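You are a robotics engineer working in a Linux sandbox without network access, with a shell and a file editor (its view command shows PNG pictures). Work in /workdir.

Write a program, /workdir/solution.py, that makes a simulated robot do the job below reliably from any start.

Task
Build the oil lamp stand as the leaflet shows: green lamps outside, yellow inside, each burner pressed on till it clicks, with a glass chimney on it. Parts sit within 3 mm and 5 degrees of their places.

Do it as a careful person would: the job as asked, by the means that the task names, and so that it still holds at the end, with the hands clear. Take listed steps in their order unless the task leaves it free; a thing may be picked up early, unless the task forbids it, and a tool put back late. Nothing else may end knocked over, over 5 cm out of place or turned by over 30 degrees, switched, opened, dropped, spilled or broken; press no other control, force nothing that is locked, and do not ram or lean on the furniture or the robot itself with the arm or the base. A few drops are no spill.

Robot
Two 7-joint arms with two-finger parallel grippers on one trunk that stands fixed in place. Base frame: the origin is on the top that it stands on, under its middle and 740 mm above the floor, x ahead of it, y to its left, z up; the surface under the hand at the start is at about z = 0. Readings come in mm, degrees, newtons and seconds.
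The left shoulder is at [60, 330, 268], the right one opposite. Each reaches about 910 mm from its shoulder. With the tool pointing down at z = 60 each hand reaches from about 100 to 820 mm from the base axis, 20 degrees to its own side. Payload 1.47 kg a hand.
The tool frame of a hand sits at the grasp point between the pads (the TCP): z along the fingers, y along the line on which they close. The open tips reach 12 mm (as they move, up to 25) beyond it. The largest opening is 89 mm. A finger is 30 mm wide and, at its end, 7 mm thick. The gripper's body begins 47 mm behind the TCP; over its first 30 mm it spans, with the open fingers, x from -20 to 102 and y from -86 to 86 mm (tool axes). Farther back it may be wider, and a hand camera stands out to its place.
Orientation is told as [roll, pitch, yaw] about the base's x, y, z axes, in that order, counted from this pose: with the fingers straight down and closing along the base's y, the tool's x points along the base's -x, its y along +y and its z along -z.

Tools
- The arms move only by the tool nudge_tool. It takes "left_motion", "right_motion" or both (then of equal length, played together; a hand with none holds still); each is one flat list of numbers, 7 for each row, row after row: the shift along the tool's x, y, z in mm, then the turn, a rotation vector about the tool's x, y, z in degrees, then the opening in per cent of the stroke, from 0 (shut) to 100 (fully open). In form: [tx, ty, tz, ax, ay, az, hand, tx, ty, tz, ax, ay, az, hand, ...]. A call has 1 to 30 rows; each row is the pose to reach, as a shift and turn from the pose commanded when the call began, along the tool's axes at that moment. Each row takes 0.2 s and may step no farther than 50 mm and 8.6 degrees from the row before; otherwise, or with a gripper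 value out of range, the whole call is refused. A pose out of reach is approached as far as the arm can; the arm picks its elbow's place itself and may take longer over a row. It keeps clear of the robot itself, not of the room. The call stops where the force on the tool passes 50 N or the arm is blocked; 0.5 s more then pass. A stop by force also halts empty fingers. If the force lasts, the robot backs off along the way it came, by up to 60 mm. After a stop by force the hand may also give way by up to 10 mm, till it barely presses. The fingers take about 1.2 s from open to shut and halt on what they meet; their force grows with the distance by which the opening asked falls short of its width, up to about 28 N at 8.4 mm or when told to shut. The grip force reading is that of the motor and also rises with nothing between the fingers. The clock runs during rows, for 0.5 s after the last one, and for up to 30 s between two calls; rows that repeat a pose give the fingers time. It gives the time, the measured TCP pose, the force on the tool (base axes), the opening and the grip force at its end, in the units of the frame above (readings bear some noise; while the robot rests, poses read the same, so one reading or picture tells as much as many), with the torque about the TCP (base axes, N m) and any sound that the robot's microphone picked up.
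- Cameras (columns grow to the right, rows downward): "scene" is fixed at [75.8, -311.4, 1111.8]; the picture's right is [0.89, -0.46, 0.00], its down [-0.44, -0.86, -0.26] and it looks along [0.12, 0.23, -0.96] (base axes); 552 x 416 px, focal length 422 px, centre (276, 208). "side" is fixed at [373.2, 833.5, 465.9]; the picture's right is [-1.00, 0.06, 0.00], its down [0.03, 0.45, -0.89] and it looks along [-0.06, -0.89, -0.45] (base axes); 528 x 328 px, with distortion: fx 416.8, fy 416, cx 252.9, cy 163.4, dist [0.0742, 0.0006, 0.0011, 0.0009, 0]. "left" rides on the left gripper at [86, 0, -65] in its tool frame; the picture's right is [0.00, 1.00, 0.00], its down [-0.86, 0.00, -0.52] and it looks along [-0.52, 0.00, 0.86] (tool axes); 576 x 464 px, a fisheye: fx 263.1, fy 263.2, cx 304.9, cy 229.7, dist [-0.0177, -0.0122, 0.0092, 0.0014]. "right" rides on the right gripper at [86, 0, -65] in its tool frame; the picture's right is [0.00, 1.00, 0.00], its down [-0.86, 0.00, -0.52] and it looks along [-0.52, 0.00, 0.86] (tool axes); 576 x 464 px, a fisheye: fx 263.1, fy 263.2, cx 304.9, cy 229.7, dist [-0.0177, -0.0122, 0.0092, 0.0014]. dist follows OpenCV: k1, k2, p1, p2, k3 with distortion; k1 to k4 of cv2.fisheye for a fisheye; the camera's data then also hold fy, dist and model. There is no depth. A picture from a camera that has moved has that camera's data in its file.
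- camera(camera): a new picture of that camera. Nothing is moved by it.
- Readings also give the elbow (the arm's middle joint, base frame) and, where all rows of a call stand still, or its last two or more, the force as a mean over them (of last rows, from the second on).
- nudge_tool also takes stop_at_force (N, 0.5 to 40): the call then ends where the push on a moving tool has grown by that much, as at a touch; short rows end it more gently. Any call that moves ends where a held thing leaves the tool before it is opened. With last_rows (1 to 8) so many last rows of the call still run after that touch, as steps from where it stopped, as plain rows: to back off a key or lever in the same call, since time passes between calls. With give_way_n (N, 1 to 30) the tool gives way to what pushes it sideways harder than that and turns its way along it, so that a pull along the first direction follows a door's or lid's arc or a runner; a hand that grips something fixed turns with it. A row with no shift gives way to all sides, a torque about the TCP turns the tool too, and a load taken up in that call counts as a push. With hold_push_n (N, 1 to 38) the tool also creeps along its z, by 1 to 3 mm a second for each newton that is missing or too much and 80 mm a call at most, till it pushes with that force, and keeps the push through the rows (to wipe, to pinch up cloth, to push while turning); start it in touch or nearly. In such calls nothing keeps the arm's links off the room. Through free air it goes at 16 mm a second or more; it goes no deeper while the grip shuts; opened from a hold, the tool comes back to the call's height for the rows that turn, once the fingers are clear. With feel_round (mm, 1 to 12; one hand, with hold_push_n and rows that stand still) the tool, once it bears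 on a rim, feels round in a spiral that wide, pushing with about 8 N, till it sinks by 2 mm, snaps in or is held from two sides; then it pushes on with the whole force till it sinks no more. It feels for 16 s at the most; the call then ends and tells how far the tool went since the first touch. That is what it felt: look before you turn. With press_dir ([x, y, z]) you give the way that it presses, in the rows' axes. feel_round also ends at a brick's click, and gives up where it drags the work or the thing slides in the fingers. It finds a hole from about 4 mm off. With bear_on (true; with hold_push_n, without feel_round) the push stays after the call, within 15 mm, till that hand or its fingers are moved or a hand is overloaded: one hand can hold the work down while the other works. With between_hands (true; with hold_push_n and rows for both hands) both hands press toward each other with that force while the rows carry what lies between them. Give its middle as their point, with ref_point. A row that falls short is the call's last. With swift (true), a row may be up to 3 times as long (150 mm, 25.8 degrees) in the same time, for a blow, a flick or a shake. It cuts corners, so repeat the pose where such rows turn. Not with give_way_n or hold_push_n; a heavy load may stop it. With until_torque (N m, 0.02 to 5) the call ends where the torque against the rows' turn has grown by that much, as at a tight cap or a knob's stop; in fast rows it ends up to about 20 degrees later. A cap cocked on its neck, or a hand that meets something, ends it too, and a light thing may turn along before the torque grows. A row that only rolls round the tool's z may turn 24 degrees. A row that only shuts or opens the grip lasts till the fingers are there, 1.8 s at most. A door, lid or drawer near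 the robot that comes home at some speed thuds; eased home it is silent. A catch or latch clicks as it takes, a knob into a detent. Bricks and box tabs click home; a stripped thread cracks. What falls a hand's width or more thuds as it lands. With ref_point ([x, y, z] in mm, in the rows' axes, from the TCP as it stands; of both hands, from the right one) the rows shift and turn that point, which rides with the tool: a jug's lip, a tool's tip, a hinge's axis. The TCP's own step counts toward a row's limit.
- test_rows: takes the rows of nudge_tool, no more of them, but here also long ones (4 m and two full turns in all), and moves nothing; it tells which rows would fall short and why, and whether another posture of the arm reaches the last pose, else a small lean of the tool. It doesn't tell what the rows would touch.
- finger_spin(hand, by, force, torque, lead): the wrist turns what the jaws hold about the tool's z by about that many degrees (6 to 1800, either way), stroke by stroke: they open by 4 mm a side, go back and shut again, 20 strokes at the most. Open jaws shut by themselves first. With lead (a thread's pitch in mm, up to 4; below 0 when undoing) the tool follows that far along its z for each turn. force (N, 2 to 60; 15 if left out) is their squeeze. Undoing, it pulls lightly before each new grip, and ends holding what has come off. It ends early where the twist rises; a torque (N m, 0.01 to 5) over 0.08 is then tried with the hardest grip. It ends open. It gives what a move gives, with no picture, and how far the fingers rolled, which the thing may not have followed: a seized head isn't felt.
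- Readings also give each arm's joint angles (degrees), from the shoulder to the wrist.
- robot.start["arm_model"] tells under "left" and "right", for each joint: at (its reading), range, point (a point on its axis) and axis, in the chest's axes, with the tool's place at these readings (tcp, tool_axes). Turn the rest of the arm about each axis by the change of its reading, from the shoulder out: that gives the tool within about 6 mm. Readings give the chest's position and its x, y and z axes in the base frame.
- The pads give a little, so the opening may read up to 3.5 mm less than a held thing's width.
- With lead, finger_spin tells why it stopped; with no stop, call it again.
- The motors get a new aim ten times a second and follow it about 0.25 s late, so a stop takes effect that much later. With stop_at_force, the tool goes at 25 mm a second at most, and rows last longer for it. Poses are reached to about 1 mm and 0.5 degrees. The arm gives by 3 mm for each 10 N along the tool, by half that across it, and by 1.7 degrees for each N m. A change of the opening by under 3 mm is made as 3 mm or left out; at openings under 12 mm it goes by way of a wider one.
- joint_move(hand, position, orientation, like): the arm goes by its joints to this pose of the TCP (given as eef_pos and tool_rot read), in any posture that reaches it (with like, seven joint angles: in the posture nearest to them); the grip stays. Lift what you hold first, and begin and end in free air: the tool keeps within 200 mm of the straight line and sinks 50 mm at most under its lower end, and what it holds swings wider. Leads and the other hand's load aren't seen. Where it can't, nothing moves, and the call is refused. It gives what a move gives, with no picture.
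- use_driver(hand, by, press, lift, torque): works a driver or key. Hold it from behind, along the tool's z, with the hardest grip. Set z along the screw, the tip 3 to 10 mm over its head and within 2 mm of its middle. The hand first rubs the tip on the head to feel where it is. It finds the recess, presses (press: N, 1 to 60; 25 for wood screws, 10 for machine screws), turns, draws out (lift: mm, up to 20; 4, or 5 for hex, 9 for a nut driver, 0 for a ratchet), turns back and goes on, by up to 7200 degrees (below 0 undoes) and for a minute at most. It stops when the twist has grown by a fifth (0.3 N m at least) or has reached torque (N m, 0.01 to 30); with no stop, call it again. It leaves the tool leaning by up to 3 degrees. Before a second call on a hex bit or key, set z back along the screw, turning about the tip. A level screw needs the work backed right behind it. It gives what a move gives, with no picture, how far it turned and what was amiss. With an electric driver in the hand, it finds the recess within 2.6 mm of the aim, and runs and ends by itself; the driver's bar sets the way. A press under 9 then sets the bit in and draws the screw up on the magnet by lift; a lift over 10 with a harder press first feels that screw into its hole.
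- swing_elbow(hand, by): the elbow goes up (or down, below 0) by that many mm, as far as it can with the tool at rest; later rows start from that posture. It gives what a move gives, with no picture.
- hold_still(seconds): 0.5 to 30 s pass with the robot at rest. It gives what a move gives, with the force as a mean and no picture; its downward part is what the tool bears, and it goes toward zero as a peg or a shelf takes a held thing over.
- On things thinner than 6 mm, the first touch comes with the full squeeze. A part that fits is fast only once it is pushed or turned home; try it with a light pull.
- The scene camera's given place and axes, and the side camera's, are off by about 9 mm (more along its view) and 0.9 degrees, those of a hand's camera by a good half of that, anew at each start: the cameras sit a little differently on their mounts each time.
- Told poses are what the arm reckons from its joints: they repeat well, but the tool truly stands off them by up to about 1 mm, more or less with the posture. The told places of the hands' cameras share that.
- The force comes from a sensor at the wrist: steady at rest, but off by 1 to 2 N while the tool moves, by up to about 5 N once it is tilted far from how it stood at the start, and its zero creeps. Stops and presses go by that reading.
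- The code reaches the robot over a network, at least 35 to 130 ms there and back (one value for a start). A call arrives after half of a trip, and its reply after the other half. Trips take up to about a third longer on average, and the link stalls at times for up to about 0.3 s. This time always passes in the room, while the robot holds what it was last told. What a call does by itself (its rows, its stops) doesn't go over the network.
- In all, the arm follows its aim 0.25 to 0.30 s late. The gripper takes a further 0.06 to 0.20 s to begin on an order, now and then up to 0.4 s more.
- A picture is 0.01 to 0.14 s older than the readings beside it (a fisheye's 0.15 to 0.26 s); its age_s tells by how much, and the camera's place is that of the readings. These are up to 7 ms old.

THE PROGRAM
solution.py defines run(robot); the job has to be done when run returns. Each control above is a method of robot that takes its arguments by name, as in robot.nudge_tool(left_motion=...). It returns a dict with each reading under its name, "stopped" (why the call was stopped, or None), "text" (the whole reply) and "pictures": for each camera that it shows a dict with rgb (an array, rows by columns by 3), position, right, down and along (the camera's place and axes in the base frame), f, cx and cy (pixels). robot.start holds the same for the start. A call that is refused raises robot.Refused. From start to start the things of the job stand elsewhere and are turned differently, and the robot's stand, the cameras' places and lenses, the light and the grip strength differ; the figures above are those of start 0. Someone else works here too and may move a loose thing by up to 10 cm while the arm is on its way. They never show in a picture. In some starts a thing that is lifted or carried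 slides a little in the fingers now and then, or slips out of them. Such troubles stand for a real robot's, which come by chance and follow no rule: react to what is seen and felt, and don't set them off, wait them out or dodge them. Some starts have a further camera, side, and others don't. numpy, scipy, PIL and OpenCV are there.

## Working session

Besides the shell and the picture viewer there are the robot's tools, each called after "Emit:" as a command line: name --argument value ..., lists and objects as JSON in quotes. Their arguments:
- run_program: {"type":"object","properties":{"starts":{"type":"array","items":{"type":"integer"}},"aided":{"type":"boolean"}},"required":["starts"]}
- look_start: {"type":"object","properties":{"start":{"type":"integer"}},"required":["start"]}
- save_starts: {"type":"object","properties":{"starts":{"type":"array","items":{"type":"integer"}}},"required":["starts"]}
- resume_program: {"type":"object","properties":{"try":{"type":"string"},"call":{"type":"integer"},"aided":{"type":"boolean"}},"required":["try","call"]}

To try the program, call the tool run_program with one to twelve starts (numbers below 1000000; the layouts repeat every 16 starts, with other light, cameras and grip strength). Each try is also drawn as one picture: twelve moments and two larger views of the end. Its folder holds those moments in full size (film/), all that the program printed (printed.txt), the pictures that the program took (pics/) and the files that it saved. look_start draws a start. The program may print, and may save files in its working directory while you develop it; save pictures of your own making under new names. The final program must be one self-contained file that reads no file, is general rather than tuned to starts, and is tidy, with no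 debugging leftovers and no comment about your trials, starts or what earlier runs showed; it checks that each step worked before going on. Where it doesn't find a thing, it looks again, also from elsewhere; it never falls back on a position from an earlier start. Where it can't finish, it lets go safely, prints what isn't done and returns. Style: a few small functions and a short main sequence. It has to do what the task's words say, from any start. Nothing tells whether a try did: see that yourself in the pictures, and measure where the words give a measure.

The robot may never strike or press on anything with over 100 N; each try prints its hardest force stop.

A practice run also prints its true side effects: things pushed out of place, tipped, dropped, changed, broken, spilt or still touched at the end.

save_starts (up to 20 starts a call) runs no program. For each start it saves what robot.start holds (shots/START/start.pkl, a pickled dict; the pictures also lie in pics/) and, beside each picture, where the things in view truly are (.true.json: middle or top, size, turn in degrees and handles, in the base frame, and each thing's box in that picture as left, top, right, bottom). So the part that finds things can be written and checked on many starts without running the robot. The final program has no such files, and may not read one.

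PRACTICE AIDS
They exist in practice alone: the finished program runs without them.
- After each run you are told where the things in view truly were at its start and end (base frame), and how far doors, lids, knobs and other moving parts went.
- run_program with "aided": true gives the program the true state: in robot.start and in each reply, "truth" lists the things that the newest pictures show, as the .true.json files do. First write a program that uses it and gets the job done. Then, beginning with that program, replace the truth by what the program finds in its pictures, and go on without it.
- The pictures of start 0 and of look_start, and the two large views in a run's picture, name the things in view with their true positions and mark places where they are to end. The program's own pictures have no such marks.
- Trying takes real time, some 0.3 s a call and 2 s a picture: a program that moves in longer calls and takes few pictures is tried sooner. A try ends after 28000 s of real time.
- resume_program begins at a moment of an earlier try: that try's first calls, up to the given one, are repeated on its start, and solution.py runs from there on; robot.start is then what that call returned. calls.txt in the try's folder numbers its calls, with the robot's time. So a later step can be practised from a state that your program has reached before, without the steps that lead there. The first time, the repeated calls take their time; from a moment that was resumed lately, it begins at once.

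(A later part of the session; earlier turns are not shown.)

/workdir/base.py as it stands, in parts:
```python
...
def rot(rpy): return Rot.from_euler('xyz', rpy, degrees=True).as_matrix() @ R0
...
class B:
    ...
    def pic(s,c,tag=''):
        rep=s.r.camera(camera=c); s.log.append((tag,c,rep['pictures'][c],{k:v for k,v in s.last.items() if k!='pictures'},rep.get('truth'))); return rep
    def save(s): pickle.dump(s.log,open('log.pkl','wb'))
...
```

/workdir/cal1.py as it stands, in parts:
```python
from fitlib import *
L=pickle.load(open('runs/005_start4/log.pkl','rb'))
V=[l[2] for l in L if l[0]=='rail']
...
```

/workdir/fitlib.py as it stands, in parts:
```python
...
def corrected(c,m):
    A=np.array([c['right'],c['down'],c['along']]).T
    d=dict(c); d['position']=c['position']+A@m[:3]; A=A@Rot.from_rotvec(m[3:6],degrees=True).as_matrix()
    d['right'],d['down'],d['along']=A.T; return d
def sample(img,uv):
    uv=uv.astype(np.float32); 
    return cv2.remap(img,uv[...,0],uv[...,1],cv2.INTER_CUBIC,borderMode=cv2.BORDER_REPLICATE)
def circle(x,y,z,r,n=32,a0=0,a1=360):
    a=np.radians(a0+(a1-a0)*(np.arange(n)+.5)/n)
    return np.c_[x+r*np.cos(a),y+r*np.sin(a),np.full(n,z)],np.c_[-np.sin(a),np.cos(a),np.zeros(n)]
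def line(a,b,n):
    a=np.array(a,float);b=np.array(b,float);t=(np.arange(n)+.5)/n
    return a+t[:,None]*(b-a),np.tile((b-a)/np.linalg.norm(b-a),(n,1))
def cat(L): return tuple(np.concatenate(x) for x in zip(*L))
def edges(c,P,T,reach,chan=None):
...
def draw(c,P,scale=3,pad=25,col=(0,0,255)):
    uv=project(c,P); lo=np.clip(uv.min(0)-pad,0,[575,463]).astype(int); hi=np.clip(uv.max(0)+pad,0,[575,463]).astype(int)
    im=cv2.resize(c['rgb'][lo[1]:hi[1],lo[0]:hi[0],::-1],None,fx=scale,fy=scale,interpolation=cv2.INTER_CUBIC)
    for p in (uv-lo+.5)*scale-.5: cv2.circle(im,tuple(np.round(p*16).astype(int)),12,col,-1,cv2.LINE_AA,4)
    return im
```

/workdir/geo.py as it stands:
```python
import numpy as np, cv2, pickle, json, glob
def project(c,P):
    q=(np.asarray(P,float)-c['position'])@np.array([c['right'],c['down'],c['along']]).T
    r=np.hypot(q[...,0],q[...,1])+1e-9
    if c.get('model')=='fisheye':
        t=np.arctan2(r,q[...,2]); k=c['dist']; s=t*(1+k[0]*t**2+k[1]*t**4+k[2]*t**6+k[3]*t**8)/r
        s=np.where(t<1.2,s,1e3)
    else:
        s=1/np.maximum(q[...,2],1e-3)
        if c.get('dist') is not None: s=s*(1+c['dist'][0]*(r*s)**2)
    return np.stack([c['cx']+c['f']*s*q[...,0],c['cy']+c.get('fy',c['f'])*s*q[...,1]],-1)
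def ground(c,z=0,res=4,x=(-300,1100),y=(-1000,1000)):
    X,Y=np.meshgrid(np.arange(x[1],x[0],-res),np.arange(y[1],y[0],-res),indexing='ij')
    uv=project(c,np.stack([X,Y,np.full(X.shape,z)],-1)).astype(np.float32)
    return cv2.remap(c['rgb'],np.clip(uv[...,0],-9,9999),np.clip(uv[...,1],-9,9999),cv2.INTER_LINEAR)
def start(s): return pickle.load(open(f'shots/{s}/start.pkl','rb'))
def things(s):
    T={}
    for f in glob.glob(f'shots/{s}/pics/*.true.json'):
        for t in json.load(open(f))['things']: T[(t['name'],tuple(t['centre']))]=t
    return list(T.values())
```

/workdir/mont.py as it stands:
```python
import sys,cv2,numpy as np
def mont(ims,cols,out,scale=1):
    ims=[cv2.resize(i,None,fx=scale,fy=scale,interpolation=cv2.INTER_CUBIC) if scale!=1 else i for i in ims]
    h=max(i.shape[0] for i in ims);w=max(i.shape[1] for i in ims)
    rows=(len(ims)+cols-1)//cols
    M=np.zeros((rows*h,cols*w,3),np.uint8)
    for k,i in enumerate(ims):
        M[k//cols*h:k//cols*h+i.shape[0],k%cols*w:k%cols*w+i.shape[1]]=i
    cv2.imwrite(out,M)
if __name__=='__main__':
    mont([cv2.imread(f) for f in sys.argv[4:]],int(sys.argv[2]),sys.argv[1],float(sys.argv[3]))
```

View /workdir/v/a.png

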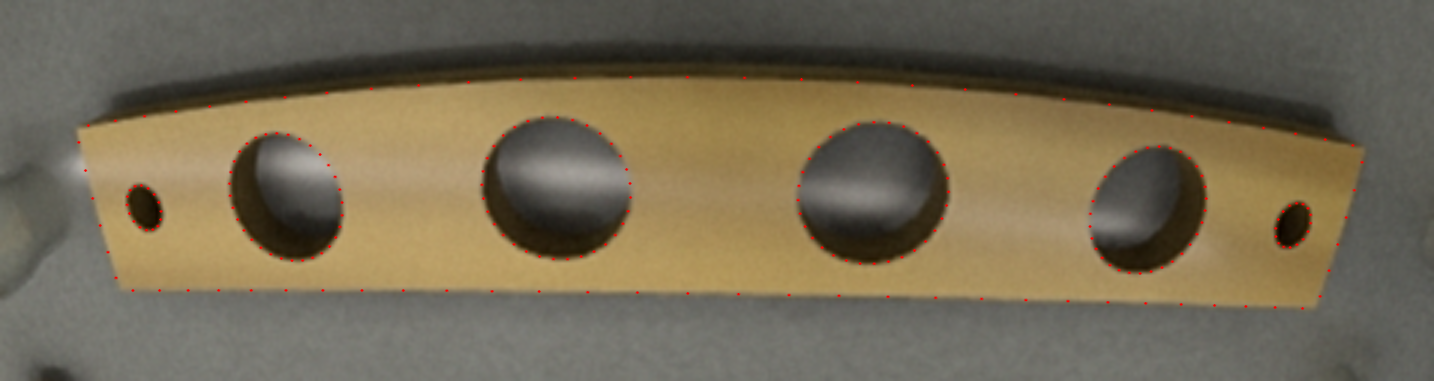

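```bash
cd /workdir; python3 - <<'E'
import pickle,numpy as np
from base import rot
from geo import start
from scipy.spatial.transform import Rotation as Rot
np.set_printoptions(suppress=True,precision=2)
for run in ('005_start4','003_start1'):
  L=pickle.load(open(f'runs/{run}/log.pkl','rb'))
  for l in [l for l in L if l[1] in('left','right')][:11]:
    h=l[1];c=l[2];p=np.array(l[3][h+'_eef_pos']);R=rot(l[3][h+'_tool_rot']);A=np.array([c['right'],c['down'],c['along']]).T
    print(h,l[3][h+'_tool_rot'],R.T@(c['position']-p),c['position']-p-R@[86.3,0,-64.7],(R.T@A)[:,2]*100,(R.T@A)[:,0]*100)
E
```

```text
left [0.1, -0.1, 9.8] [ 83.73  -0.02 -65.45] [2.53 0.42 0.75] [-51.74  -0.08  85.57] [ 0.09 99.99  0.14]
left [0.2, 0.1, 50.1] [ 84.54  -1.54 -65.26] [2.31 0.36 0.55] [-51.66  -0.25  85.63] [ -0.11 100.     0.21]
left [-0.2, 0.1, 99.8] [ 86.06  -2.53 -65.04] [2.45 0.67 0.35] [-51.64  -0.04  85.63] [ -0.01 100.01   0.03]
left [0.2, -0.1, 140.0] [ 87.66  -1.89 -65.16] [2.26 0.57 0.45] [-51.48  -0.    85.73] [ -0.08 100.01  -0.04]
left [0.0, 0.1, -170.1] [ 88.88  -0.24 -65.04] [2.5  0.68 0.35] [-51.68   0.09  85.61] [ -0.1  100.    -0.16]
left [0.0, 0.0, -130.0] [ 88.18   1.33 -65.1 ] [2.23 0.59 0.4 ] [-51.72   0.2   85.59] [  0.04 100.    -0.21]
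left [0.0, 0.0, -90.0] [ 86.6   2.4 -65.1] [2.4 0.3 0.4] [-51.86   0.12  85.5 ] [  0.05 100.    -0.11]
left [0.0, -19.9, 45.2] [ 83.89  -1.13 -64.29] [2.5  0.91 0.44] [-51.72  -0.27  85.59] [ -0.02 100.     0.31]
left [-0.3, -29.8, 45.3] [ 84.08  -1.48 -64.05] [2.63 0.55 0.55] [-51.71  -0.14  85.6 ] [  0.04 100.     0.19]
left [0.0, -47.9, 45.1] [ 84.77  -1.23 -63.69] [2.13 0.39 0.46] [-51.62  -0.01  85.65] [  0.17 100.     0.12]
left [0.0, -19.9, 45.0] [ 84.26  -1.27 -63.89] [ 2.45  0.65 -0.06] [-51.62  -0.13  85.65] [ -0.05 100.01   0.13]
right [0.1, -0.1, -40.1] [ 86.2   -0.01 -64.85] [ 0.07 -0.07  0.15] [-51.66   0.13  85.61] [  0.07 100.    -0.12]
right [0.1, -0.1, -40.1] [ 86.27  -0.07 -64.75] [-0.03 -0.07  0.05] [-51.68   0.16  85.6 ] [  0.07 100.    -0.15]
right [0.2, -0.1, -40.1] [ 86.08  -0.19 -64.65] [ 0.04 -0.29 -0.05] [-51.66   0.04  85.62] [  0.07 100.    -0.01]
right [-0.1, 0.0, -40.1] [ 86.22  -0.03 -64.5 ] [ 0.04 -0.07 -0.2 ] [-51.71   0.04  85.6 ] [ -0.07 100.    -0.09]
right [-0.1, -0.1, -40.2] [ 86.02   0.02 -64.75] [ 0.23 -0.16  0.05] [-51.6    0.11  85.67] [  0.05 100.01  -0.1 ]
right [-0.1, 0.0, -40.2] [ 86.07  -0.05 -64.7 ] [ 0.14 -0.19  0.  ] [-51.72   0.13  85.59] [  0.06 100.    -0.11]
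right [0.0, 0.0, -40.1] [ 86.32  -0.26 -64.6 ] [-0.19 -0.19 -0.1 ] [-51.69   0.03  85.6 ] [  0.06 100.     0.  ]
right [0.0, -0.1, -40.1] [ 86.27  -0.19 -64.75] [-0.1  -0.16  0.05] [-51.57   0.04  85.67] [ 0.05 99.99 -0.02]
right [0.0, -0.2, -39.9] [ 85.88   0.09 -64.4 ] [ 0.38 -0.2  -0.3 ] [-51.65  -0.02  85.63] [-0.08 99.99 -0.03]
right [0.3, 0.2, -40.1] [ 86.23  -0.31 -64.3 ] [-0.14 -0.28 -0.4 ] [-51.7    0.05  85.59] [  0.08 100.    -0.01]
right [0.2, 0.2, -40.1] [ 86.23  -0.42 -64.3 ] [-0.21 -0.37 -0.4 ] [-51.7    0.16  85.59] [  0.07 100.    -0.14]
```

```bash
cd /workdir; cat >> fitlib.py <<'E'
_a=np.radians(31.12)
MOUNT=np.array([[0,1,0],[-np.cos(_a),0,-np.sin(_a)],[-np.sin(_a),0,np.cos(_a)]]).T
def fix(l):
    h=l[1]; c=dict(l[2]); A=np.array([c['right'],c['down'],c['along']]).T
    c['position']=np.array(l[3][h+'_eef_pos'])+A@MOUNT.T@[86.3,0,-64.7]; return c
E
cat > cal2.py <<'E'
from fitlib import *
from mont import mont
L=pickle.load(open('runs/005_start4/log.pkl','rb'))
V=[fix(l) for l in L if l[0]=='rail']+[fix(L[-1])]
def rail(p):
    x,y,a=p; h1,h2,h3,R,r,hl,hw=39,117,172,18.75,7.4,195,28
    P,T=cat([circle(u,0,16,R,32) for u in(-h2,-h1,h1,h2)]+[circle(u,0,16,r,16) for u in(-h3,h3)]+[line((hl,-hw,16),(-hl,-hw,16),30),line((-hl,hw,16),(hl,hw,16),30),line((hl,hw,16),(hl,-hw,16),6),line((-hl,-hw,16),(-hl,hw,16),6)])
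    M=Rot.from_euler('z',a,degrees=True).as_matrix()
    return P@M.T+[x,y,0],T@M.T
x=np.r_[319,239,49,np.zeros(6)]
for reach in (10,8,5,3,2,2):
    E=[edges(corrected(c,x[3:]),*rail(x[:3]),reach,(-.5,-.7,.2)) for c in V]
    def res(x):
        P=rail(x[:3])[0]
        return np.concatenate([(((project(corrected(c,x[3:]),P)-e[0])*e[1]).sum(1))[e[2]>10] for c,e in zip(V,E)])
    r=least_squares(res,x,loss='cauchy',f_scale=reach/6); x=r.x
print(reach,len(r.fun),np.median(abs(r.fun)).round(3),x.round(2).tolist())
m=x[3:]; np.save('m5.npy',m)
ims=[]
for name,px,py in (('post',771,498),('tank',708,202),('chim',479,426),('burner',430,517)):
    c=corrected([fix(l) for l in L if l[0]==name][2],m)
    d=np.array([px,py])-c['position'][:2]; print(name,np.linalg.norm(d),c['position'][2]); d/=np.linalg.norm(d)
    Z,U=np.meshgrid(np.arange(95,-15,-1/8),np.arange(-30,30,1/8),indexing='ij')
    im=sample(c['rgb'],project(c,np.stack([px+U*d[1],py-U*d[0],Z],-1)))[:,:,::-1].copy()
    for z in range(0,95,5): cv2.line(im,(0,(95-z)*8),(20 if z%10==0 else 8,(95-z)*8),(0,0,255),1); 
    for z in range(0,95,10): cv2.putText(im,str(z),(22,(95-z)*8+4),0,.4,(0,0,255))
    ims.append(im)
mont(ims,4,'v/a.png')
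E
python3 cal2.py
```

```text
2 1708 0.175 [319.36, 238.73, 48.84, 4.17, -3.62, -1.21, 0.18, 0.55, -0.02]
post 127.5976489722034 81.59754977683123
tank 127.34750142269992 63.633885908640785
chim 126.78240154909439 63.45520914371379
burner 127.79890074886494 64.04918727422653
```

View /workdir/v/a.png

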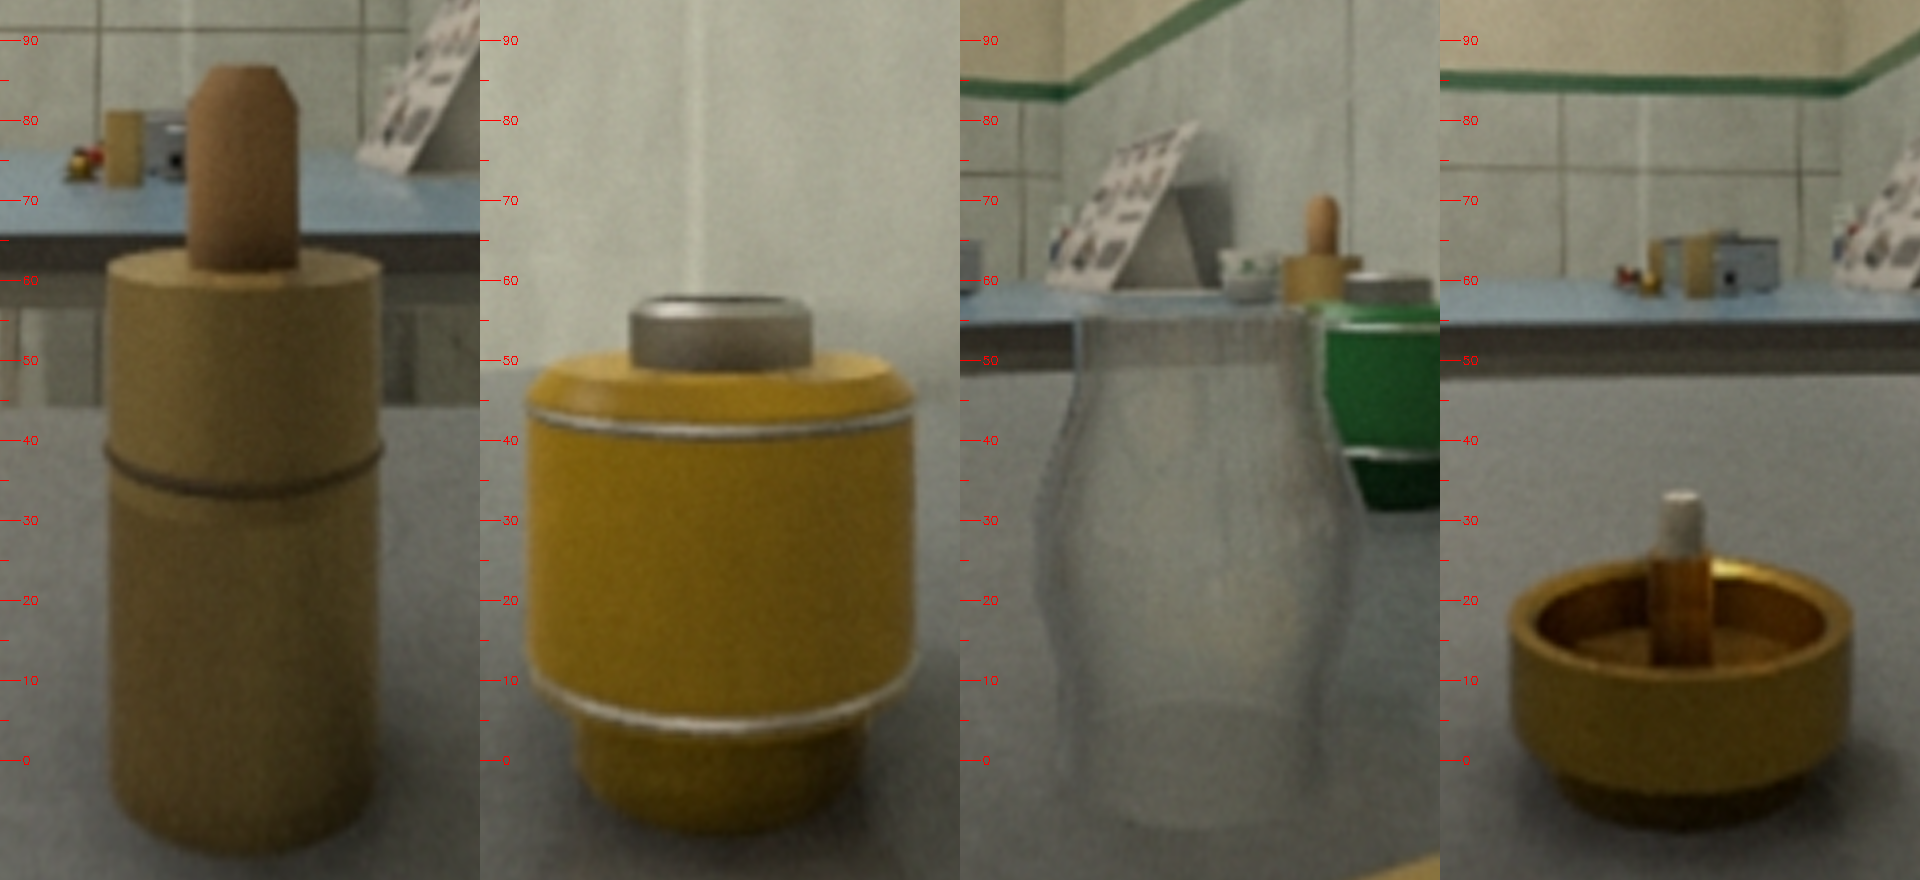

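```bash
cd /workdir; cat >> fitlib.py <<'E'
def lathe(prof,eye,rings=(),n=28):
    prof=np.array(prof,float); d=np.hypot(*eye[:2]); a0=np.arctan2(eye[1],eye[0]); L=[]; ids=[]
    for r,z in list(prof)+list(rings):
        if r>2: L.append(circle(0,0,z,r,max(8,int(r*n/20))))
    for (r1,z1),(r2,z2) in zip(prof,prof[1:]):
        if z2-z1>2:
            c=(r1+(r2-r1)/(z2-z1)*(eye[2]-z1))/d
            if abs(c)<1:
                for a in (a0+np.arccos(c),a0-np.arccos(c)):
                    L.append(line((r1*np.cos(a),r1*np.sin(a),z1),(r2*np.cos(a),r2*np.sin(a),z2),int((z2-z1)/3)+1))
    P,T=cat(L)
    img=np.zeros((1000,400),np.uint8); cv2.fillPoly(img,[np.round((np.r_[[[-2,prof[0,1]]],prof,[[-2,prof[-1,1]]]]+[0,5])*10).astype(np.int32)],1); img=cv2.erode(img,np.ones((7,7)))
    ray=eye-P; ray/=np.linalg.norm(ray,axis=1,keepdims=True); Q=P[:,None]+np.arange(1,70)[:,None]*ray[:,None]
    hid=img[np.clip((Q[...,2]+5)*10,0,999).astype(int),np.clip(np.hypot(Q[...,0],Q[...,1])*10,0,399).astype(int)].any(1)
    return P[~hid],T[~hid]
E
cat > cal3.py <<'E'
from fitlib import *
from mont import mont
L=pickle.load(open('runs/005_start4/log.pkl','rb')); m=np.load('m5.npy')
PR={'post':([(17,0),(17,62),(7,62),(7,82),(4.3,87)],[]),
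'tank':([(17,0),(18,1.5),(18,14),(24,14),(24,46),(20,50),(11.3,50),(11.3,56.5),(10,58)],[]),
'burner':([(16,0),(16,8),(21.6,8),(21.6,19),(18.3,19),(18.3,11),(4,11),(4,26),(2.8,26),(2.8,33)],[]),
'chim':([(16,0),(16,10),(20.3,22),(20.3,31),(15.5,47),(15.5,56)],[(14,56)])}
ims=[]
for name,px,py in (('post',771,498),('tank',708,202),('chim',479,426),('burner',430,517)):
    V=[corrected(fix(l),m) for l in L if l[0]==name][:3]
    for c in V:
        x=np.array([px,py,0.])
        for reach in (4,2,2):
            P,T=lathe(PR[name][0],c['position']-x,PR[name][1]); e=edges(c,P+x,T,reach)
            r=least_squares(lambda d:((project(c,P+np.r_[d,0])-e[0])*e[1]).sum(1)[e[2]>3],x[:2],loss='cauchy',f_scale=.5); x[:2]=r.x
        print(name,x.round(2),np.median(abs(r.fun)).round(2))
        im=draw(c,P+x,scale=4,pad=8); ims.append(im)
mont([ims[i] for i in (0,3,6,9,1,4,7,10)],4,'v/a.png')
V=[corrected(fix(l),m) for l in L if l[0] in('peg','rail')]
def foot(p):
    x,y,a,h,hl,hw,u,r1,z1,r2=p
    P,T=cat([line((hl,-hw,h),(-hl,-hw,h),30),line((-hl,hw,h),(hl,hw,h),30),line((hl,hw,h),(hl,-hw,h),10),line((-hl,-hw,h),(-hl,hw,h),10),circle(u,0,59,r2,16),circle(-u,0,59,r2,16),circle(u,0,h,r1,16),circle(u,0,z1,r1,16)])
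    M=Rot.from_euler('z',a,degrees=True).as_matrix()
    return P@M.T+[x,y,0],T@M.T
P=foot([426,74,68.7,24,205,50,172,10,54,7.5])[0]
mont([draw(c,P[np.linalg.norm(P[:,:2]-[488,235],axis=1)<90],4,10) for c in V[-3:]],3,'v/b.png')
E
python3 cal3.py
```

```text
post [771.73 498.19   0.  ] 0.3
post [770.17 497.35   0.  ] 0.68
post [771.61 498.04   0.  ] 0.38
tank [708.41 201.94   0.  ] 0.42
tank [707.84 201.82   0.  ] 0.59
tank [709.06 202.06   0.  ] 0.6
chim [477.29 425.48   0.  ] 0.87
chim [478.77 426.63   0.  ] 0.73
chim [479.66 426.67   0.  ] 0.79
burner [430.36 517.14   0.  ] 0.54
burner [430.45 516.93   0.  ] 0.66
burner [429.82 516.8    0.  ] 0.61
```

View /workdir/v/a.png

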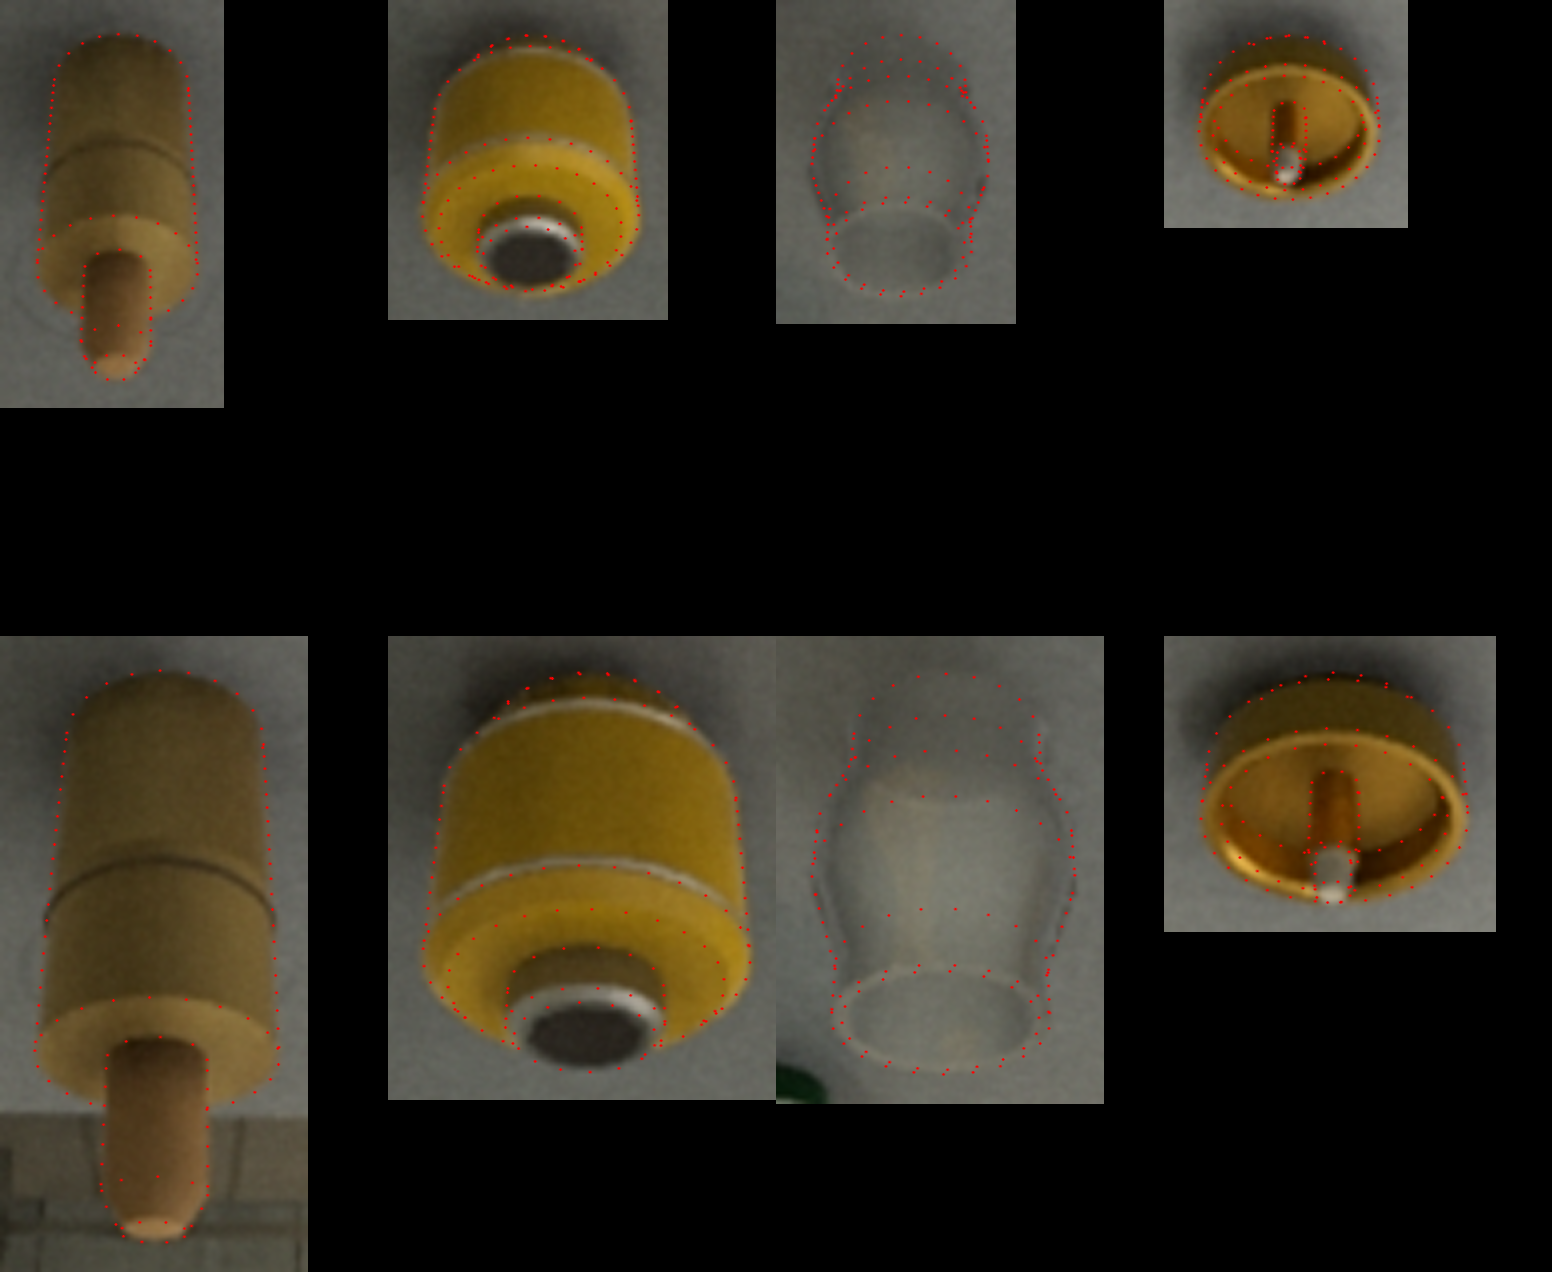

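View /workdir/v/b.png

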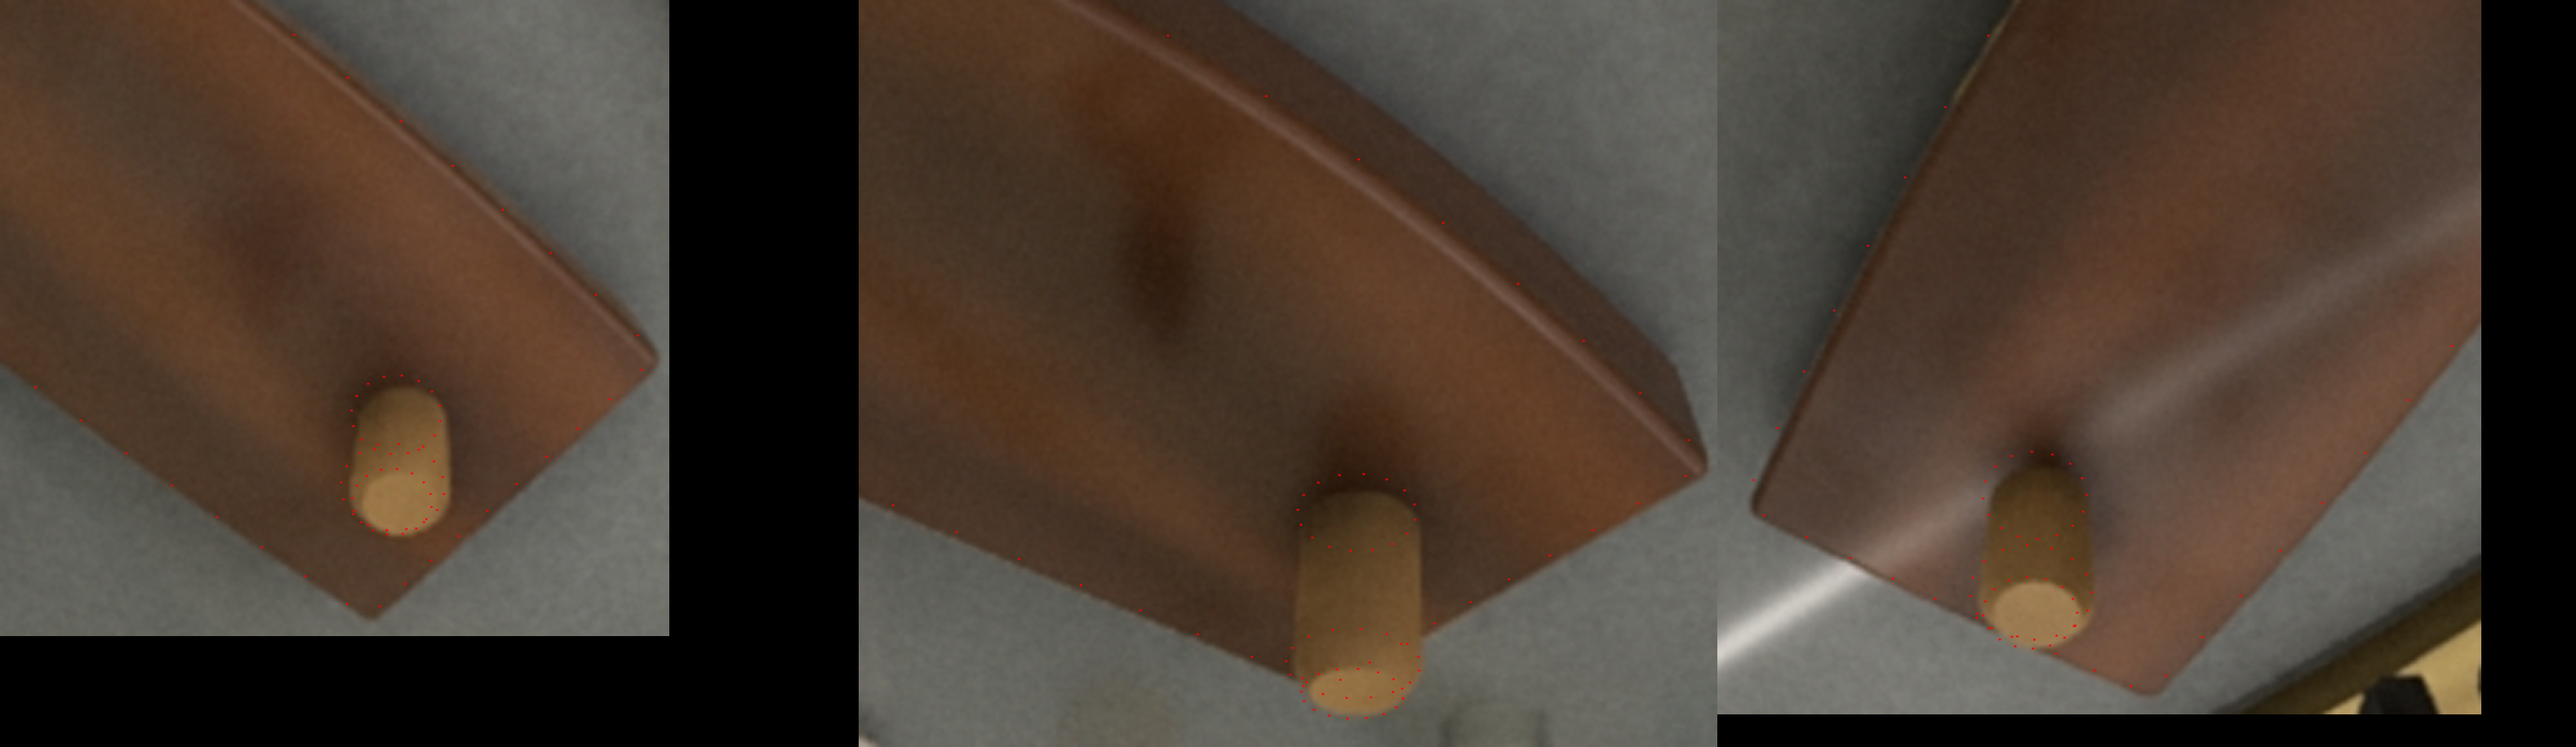

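```bash
cd /workdir; cat > g1.py <<'E'
from fitlib import *
from base import rot
from mont import mont
from geo import start
L=pickle.load(open('runs/003_start1/log.pkl','rb'))
ims=[]
def plane(c,p,R,ax,rng,zr,k):
    Z,U=np.meshgrid(np.arange(zr[0],zr[1],1/k),np.arange(-rng,rng,1/k),indexing='ij')
    im=sample(c['rgb'],project(c,p+U[...,None]*R[:,ax]+Z[...,None]*R[:,2]))[:,:,::-1].copy()
    im=(255*(im/255.)**0.6).astype(np.uint8)
    st=10 if k>3 else 50
    for z in range(zr[0],zr[1],st): cv2.line(im,(0,int((z-zr[0])*k)),(2000,int((z-zr[0])*k)),(0,0,255) if z==0 else (255,200,0),1) if z%20==0 or st==50 else 0; cv2.putText(im,str(z),(2,int((z-zr[0])*k)),0,.4,(0,0,255))
    for u in range(-rng,rng,st): cv2.line(im,(int((u+rng)*k),im.shape[0]-10),(int((u+rng)*k),im.shape[0]),(0,0,255),1); cv2.putText(im,str(u),(int((u+rng)*k),im.shape[0]-12),0,.3,(0,0,255))
    return im
l=[l for l in L if l[0]=='post side'][0]
ims.append(plane(l[2],np.array(l[3]['right_eef_pos']),rot(l[3]['right_tool_rot']),1,90,(-90,60),4))
s=start(1); ims.append(plane(s['pictures']['side'],np.array(s['left_eef_pos']),rot(s['left_tool_rot']),0,150,(-200,50),2.4))
s=start(14); ims.append(plane(s['pictures']['side'],np.array(s['right_eef_pos']),rot(s['right_tool_rot']),0,150,(-200,50),2.4))
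mont(ims,3,'v/a.png',0.9)
E
python3 g1.py
```

```text
(no output)
```

View /workdir/v/a.png

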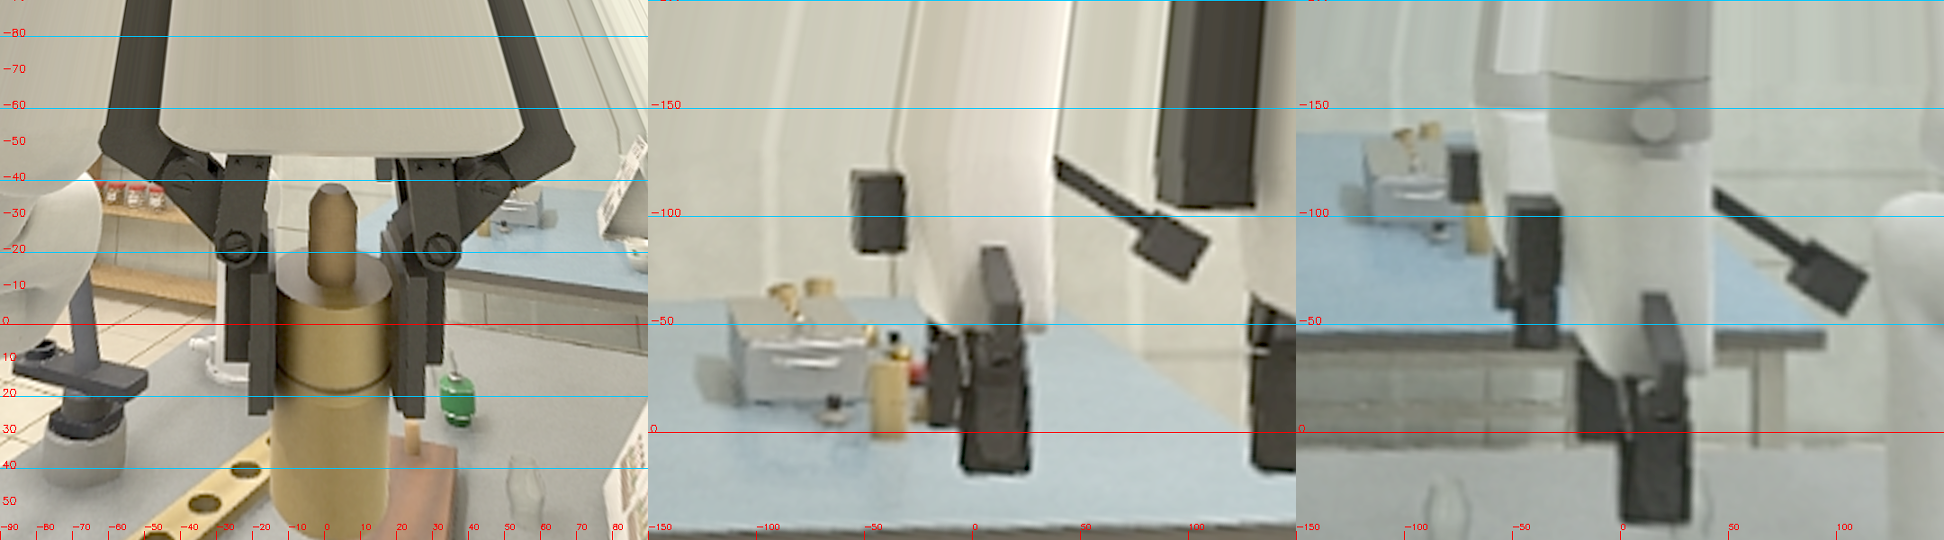

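```bash
mkdir -p /workdir/src; cd /workdir; cat > lf.py <<'E'
from fitlib import *
from geo import start, ground
from mont import mont
# leaflet shape: overlay a guess on pictures from several cameras
def leaf(x,y,a,w,d,h,z0=0):
    P,T=cat([line((0,w,z0),(0,-w,z0),40),line((0,-w,z0),(d,-w,h),25),line((d,-w,h),(d,w,h),40),line((d,w,h),(0,w,z0),25)])
    M=Rot.from_euler('z',a,degrees=True).as_matrix(); return P@M.T+[x,y,0],T@M.T
L=pickle.load(open('runs/002_start1/log.pkl','rb'))
V=[r['pictures']['left'] for t,c,r in L if t=='leaflet']+[start(1)['pictures'][h] for h in('left','right')]
x=np.array([600,10,0,220,170,240,3.])
for reach in (20,15,10,6,4,3):
    E=[edges(c,*leaf(*x),reach,(-.5,-.5,-.5)) for c in V]
    r=least_squares(lambda x:np.concatenate([((project(c,leaf(*x)[0])-e[0])*e[1]).sum(1)[e[2]>15] for c,e in zip(V,E)]),x,loss='cauchy',f_scale=reach/3); x=r.x
print(x.round(1),np.median(abs(r.fun)))
s=start(1)['pictures']
P=np.r_[leaf(*x)[0],line((x[0]+220,-700,0),(x[0]+220,700,0),100)[0]]
mont([draw(c,P,1,900) for c in (V[1],V[3],s['side'])],3,'v/a.png')
E
python3 lf.py
```

```text
[588.1  29.6  -1.5 206.4 136.8 242.1  21.9] 1.104571868797024
```

View /workdir/v/a.png

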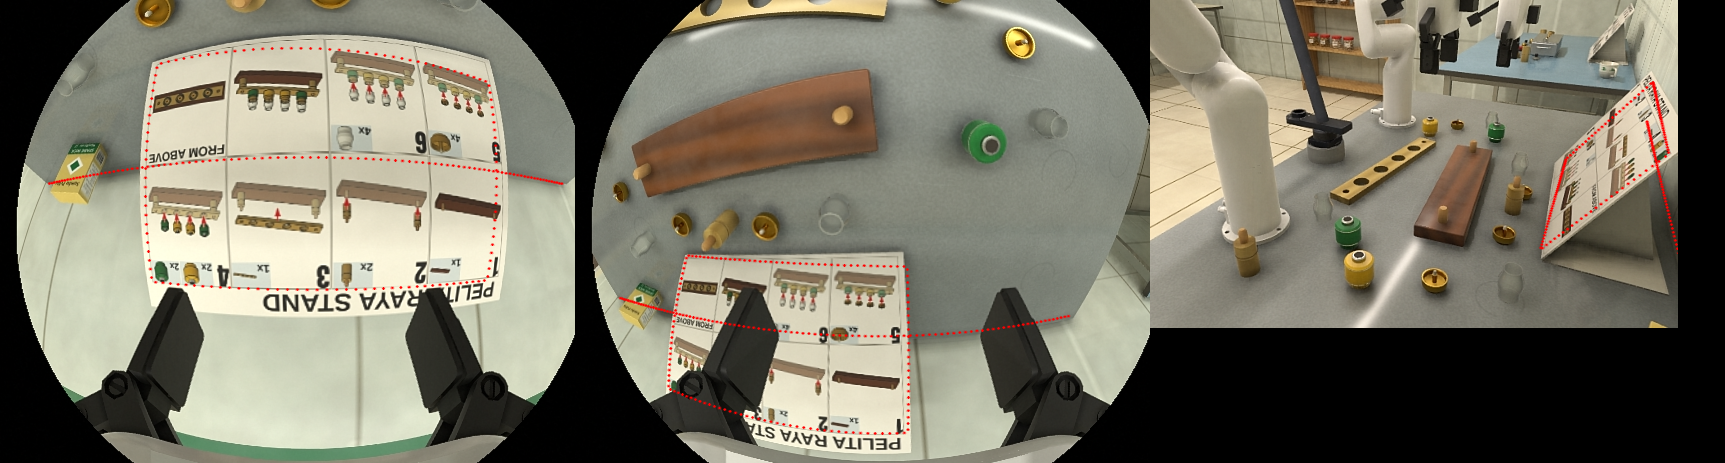

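```bash
cd /workdir; cat >> lf.py <<'E'
obs=[(V[1],(0,-1),(153,61)),(V[1],(0,1),(490,59)),(V[1],(1,-1),(151,306)),(V[1],(1,1),(500,298)),(V[3],(0,-1),(111,254)),(V[3],(0,1),(329,252)),(V[3],(1,1),(335,452)),(s['side'],(0,-1),(392,259)),(s['side'],(0,1),(410,161)),(s['side'],(1,1),(501,72))]
def res(x):
    M=Rot.from_euler('z',x[2],degrees=True).as_matrix()
    return np.concatenate([project(c,M@[k*x[4],j*x[3],k*x[5]]+[x[0],x[1],0])-uv for c,(k,j),uv in obs])
r=least_squares(res,[600,10,0,220,170,240]); print(r.x.round(1),r.fun.round(1))
E
python3 lf.py
```

```text
[588.1  29.6  -1.5 206.4 136.8 242.1  21.9] 1.104571868797024
[581.9  21.5   1.8 212.9 144.9 270.2] [ 2.7  0.  -5.1  3.4 -0.6 -0.  -2.4  0.8  2.1 -3.3  1.2 -3.5  3.8 -4.1
 -1.5  5.4 -3.3  3.8 -0.1 -4.5]
```

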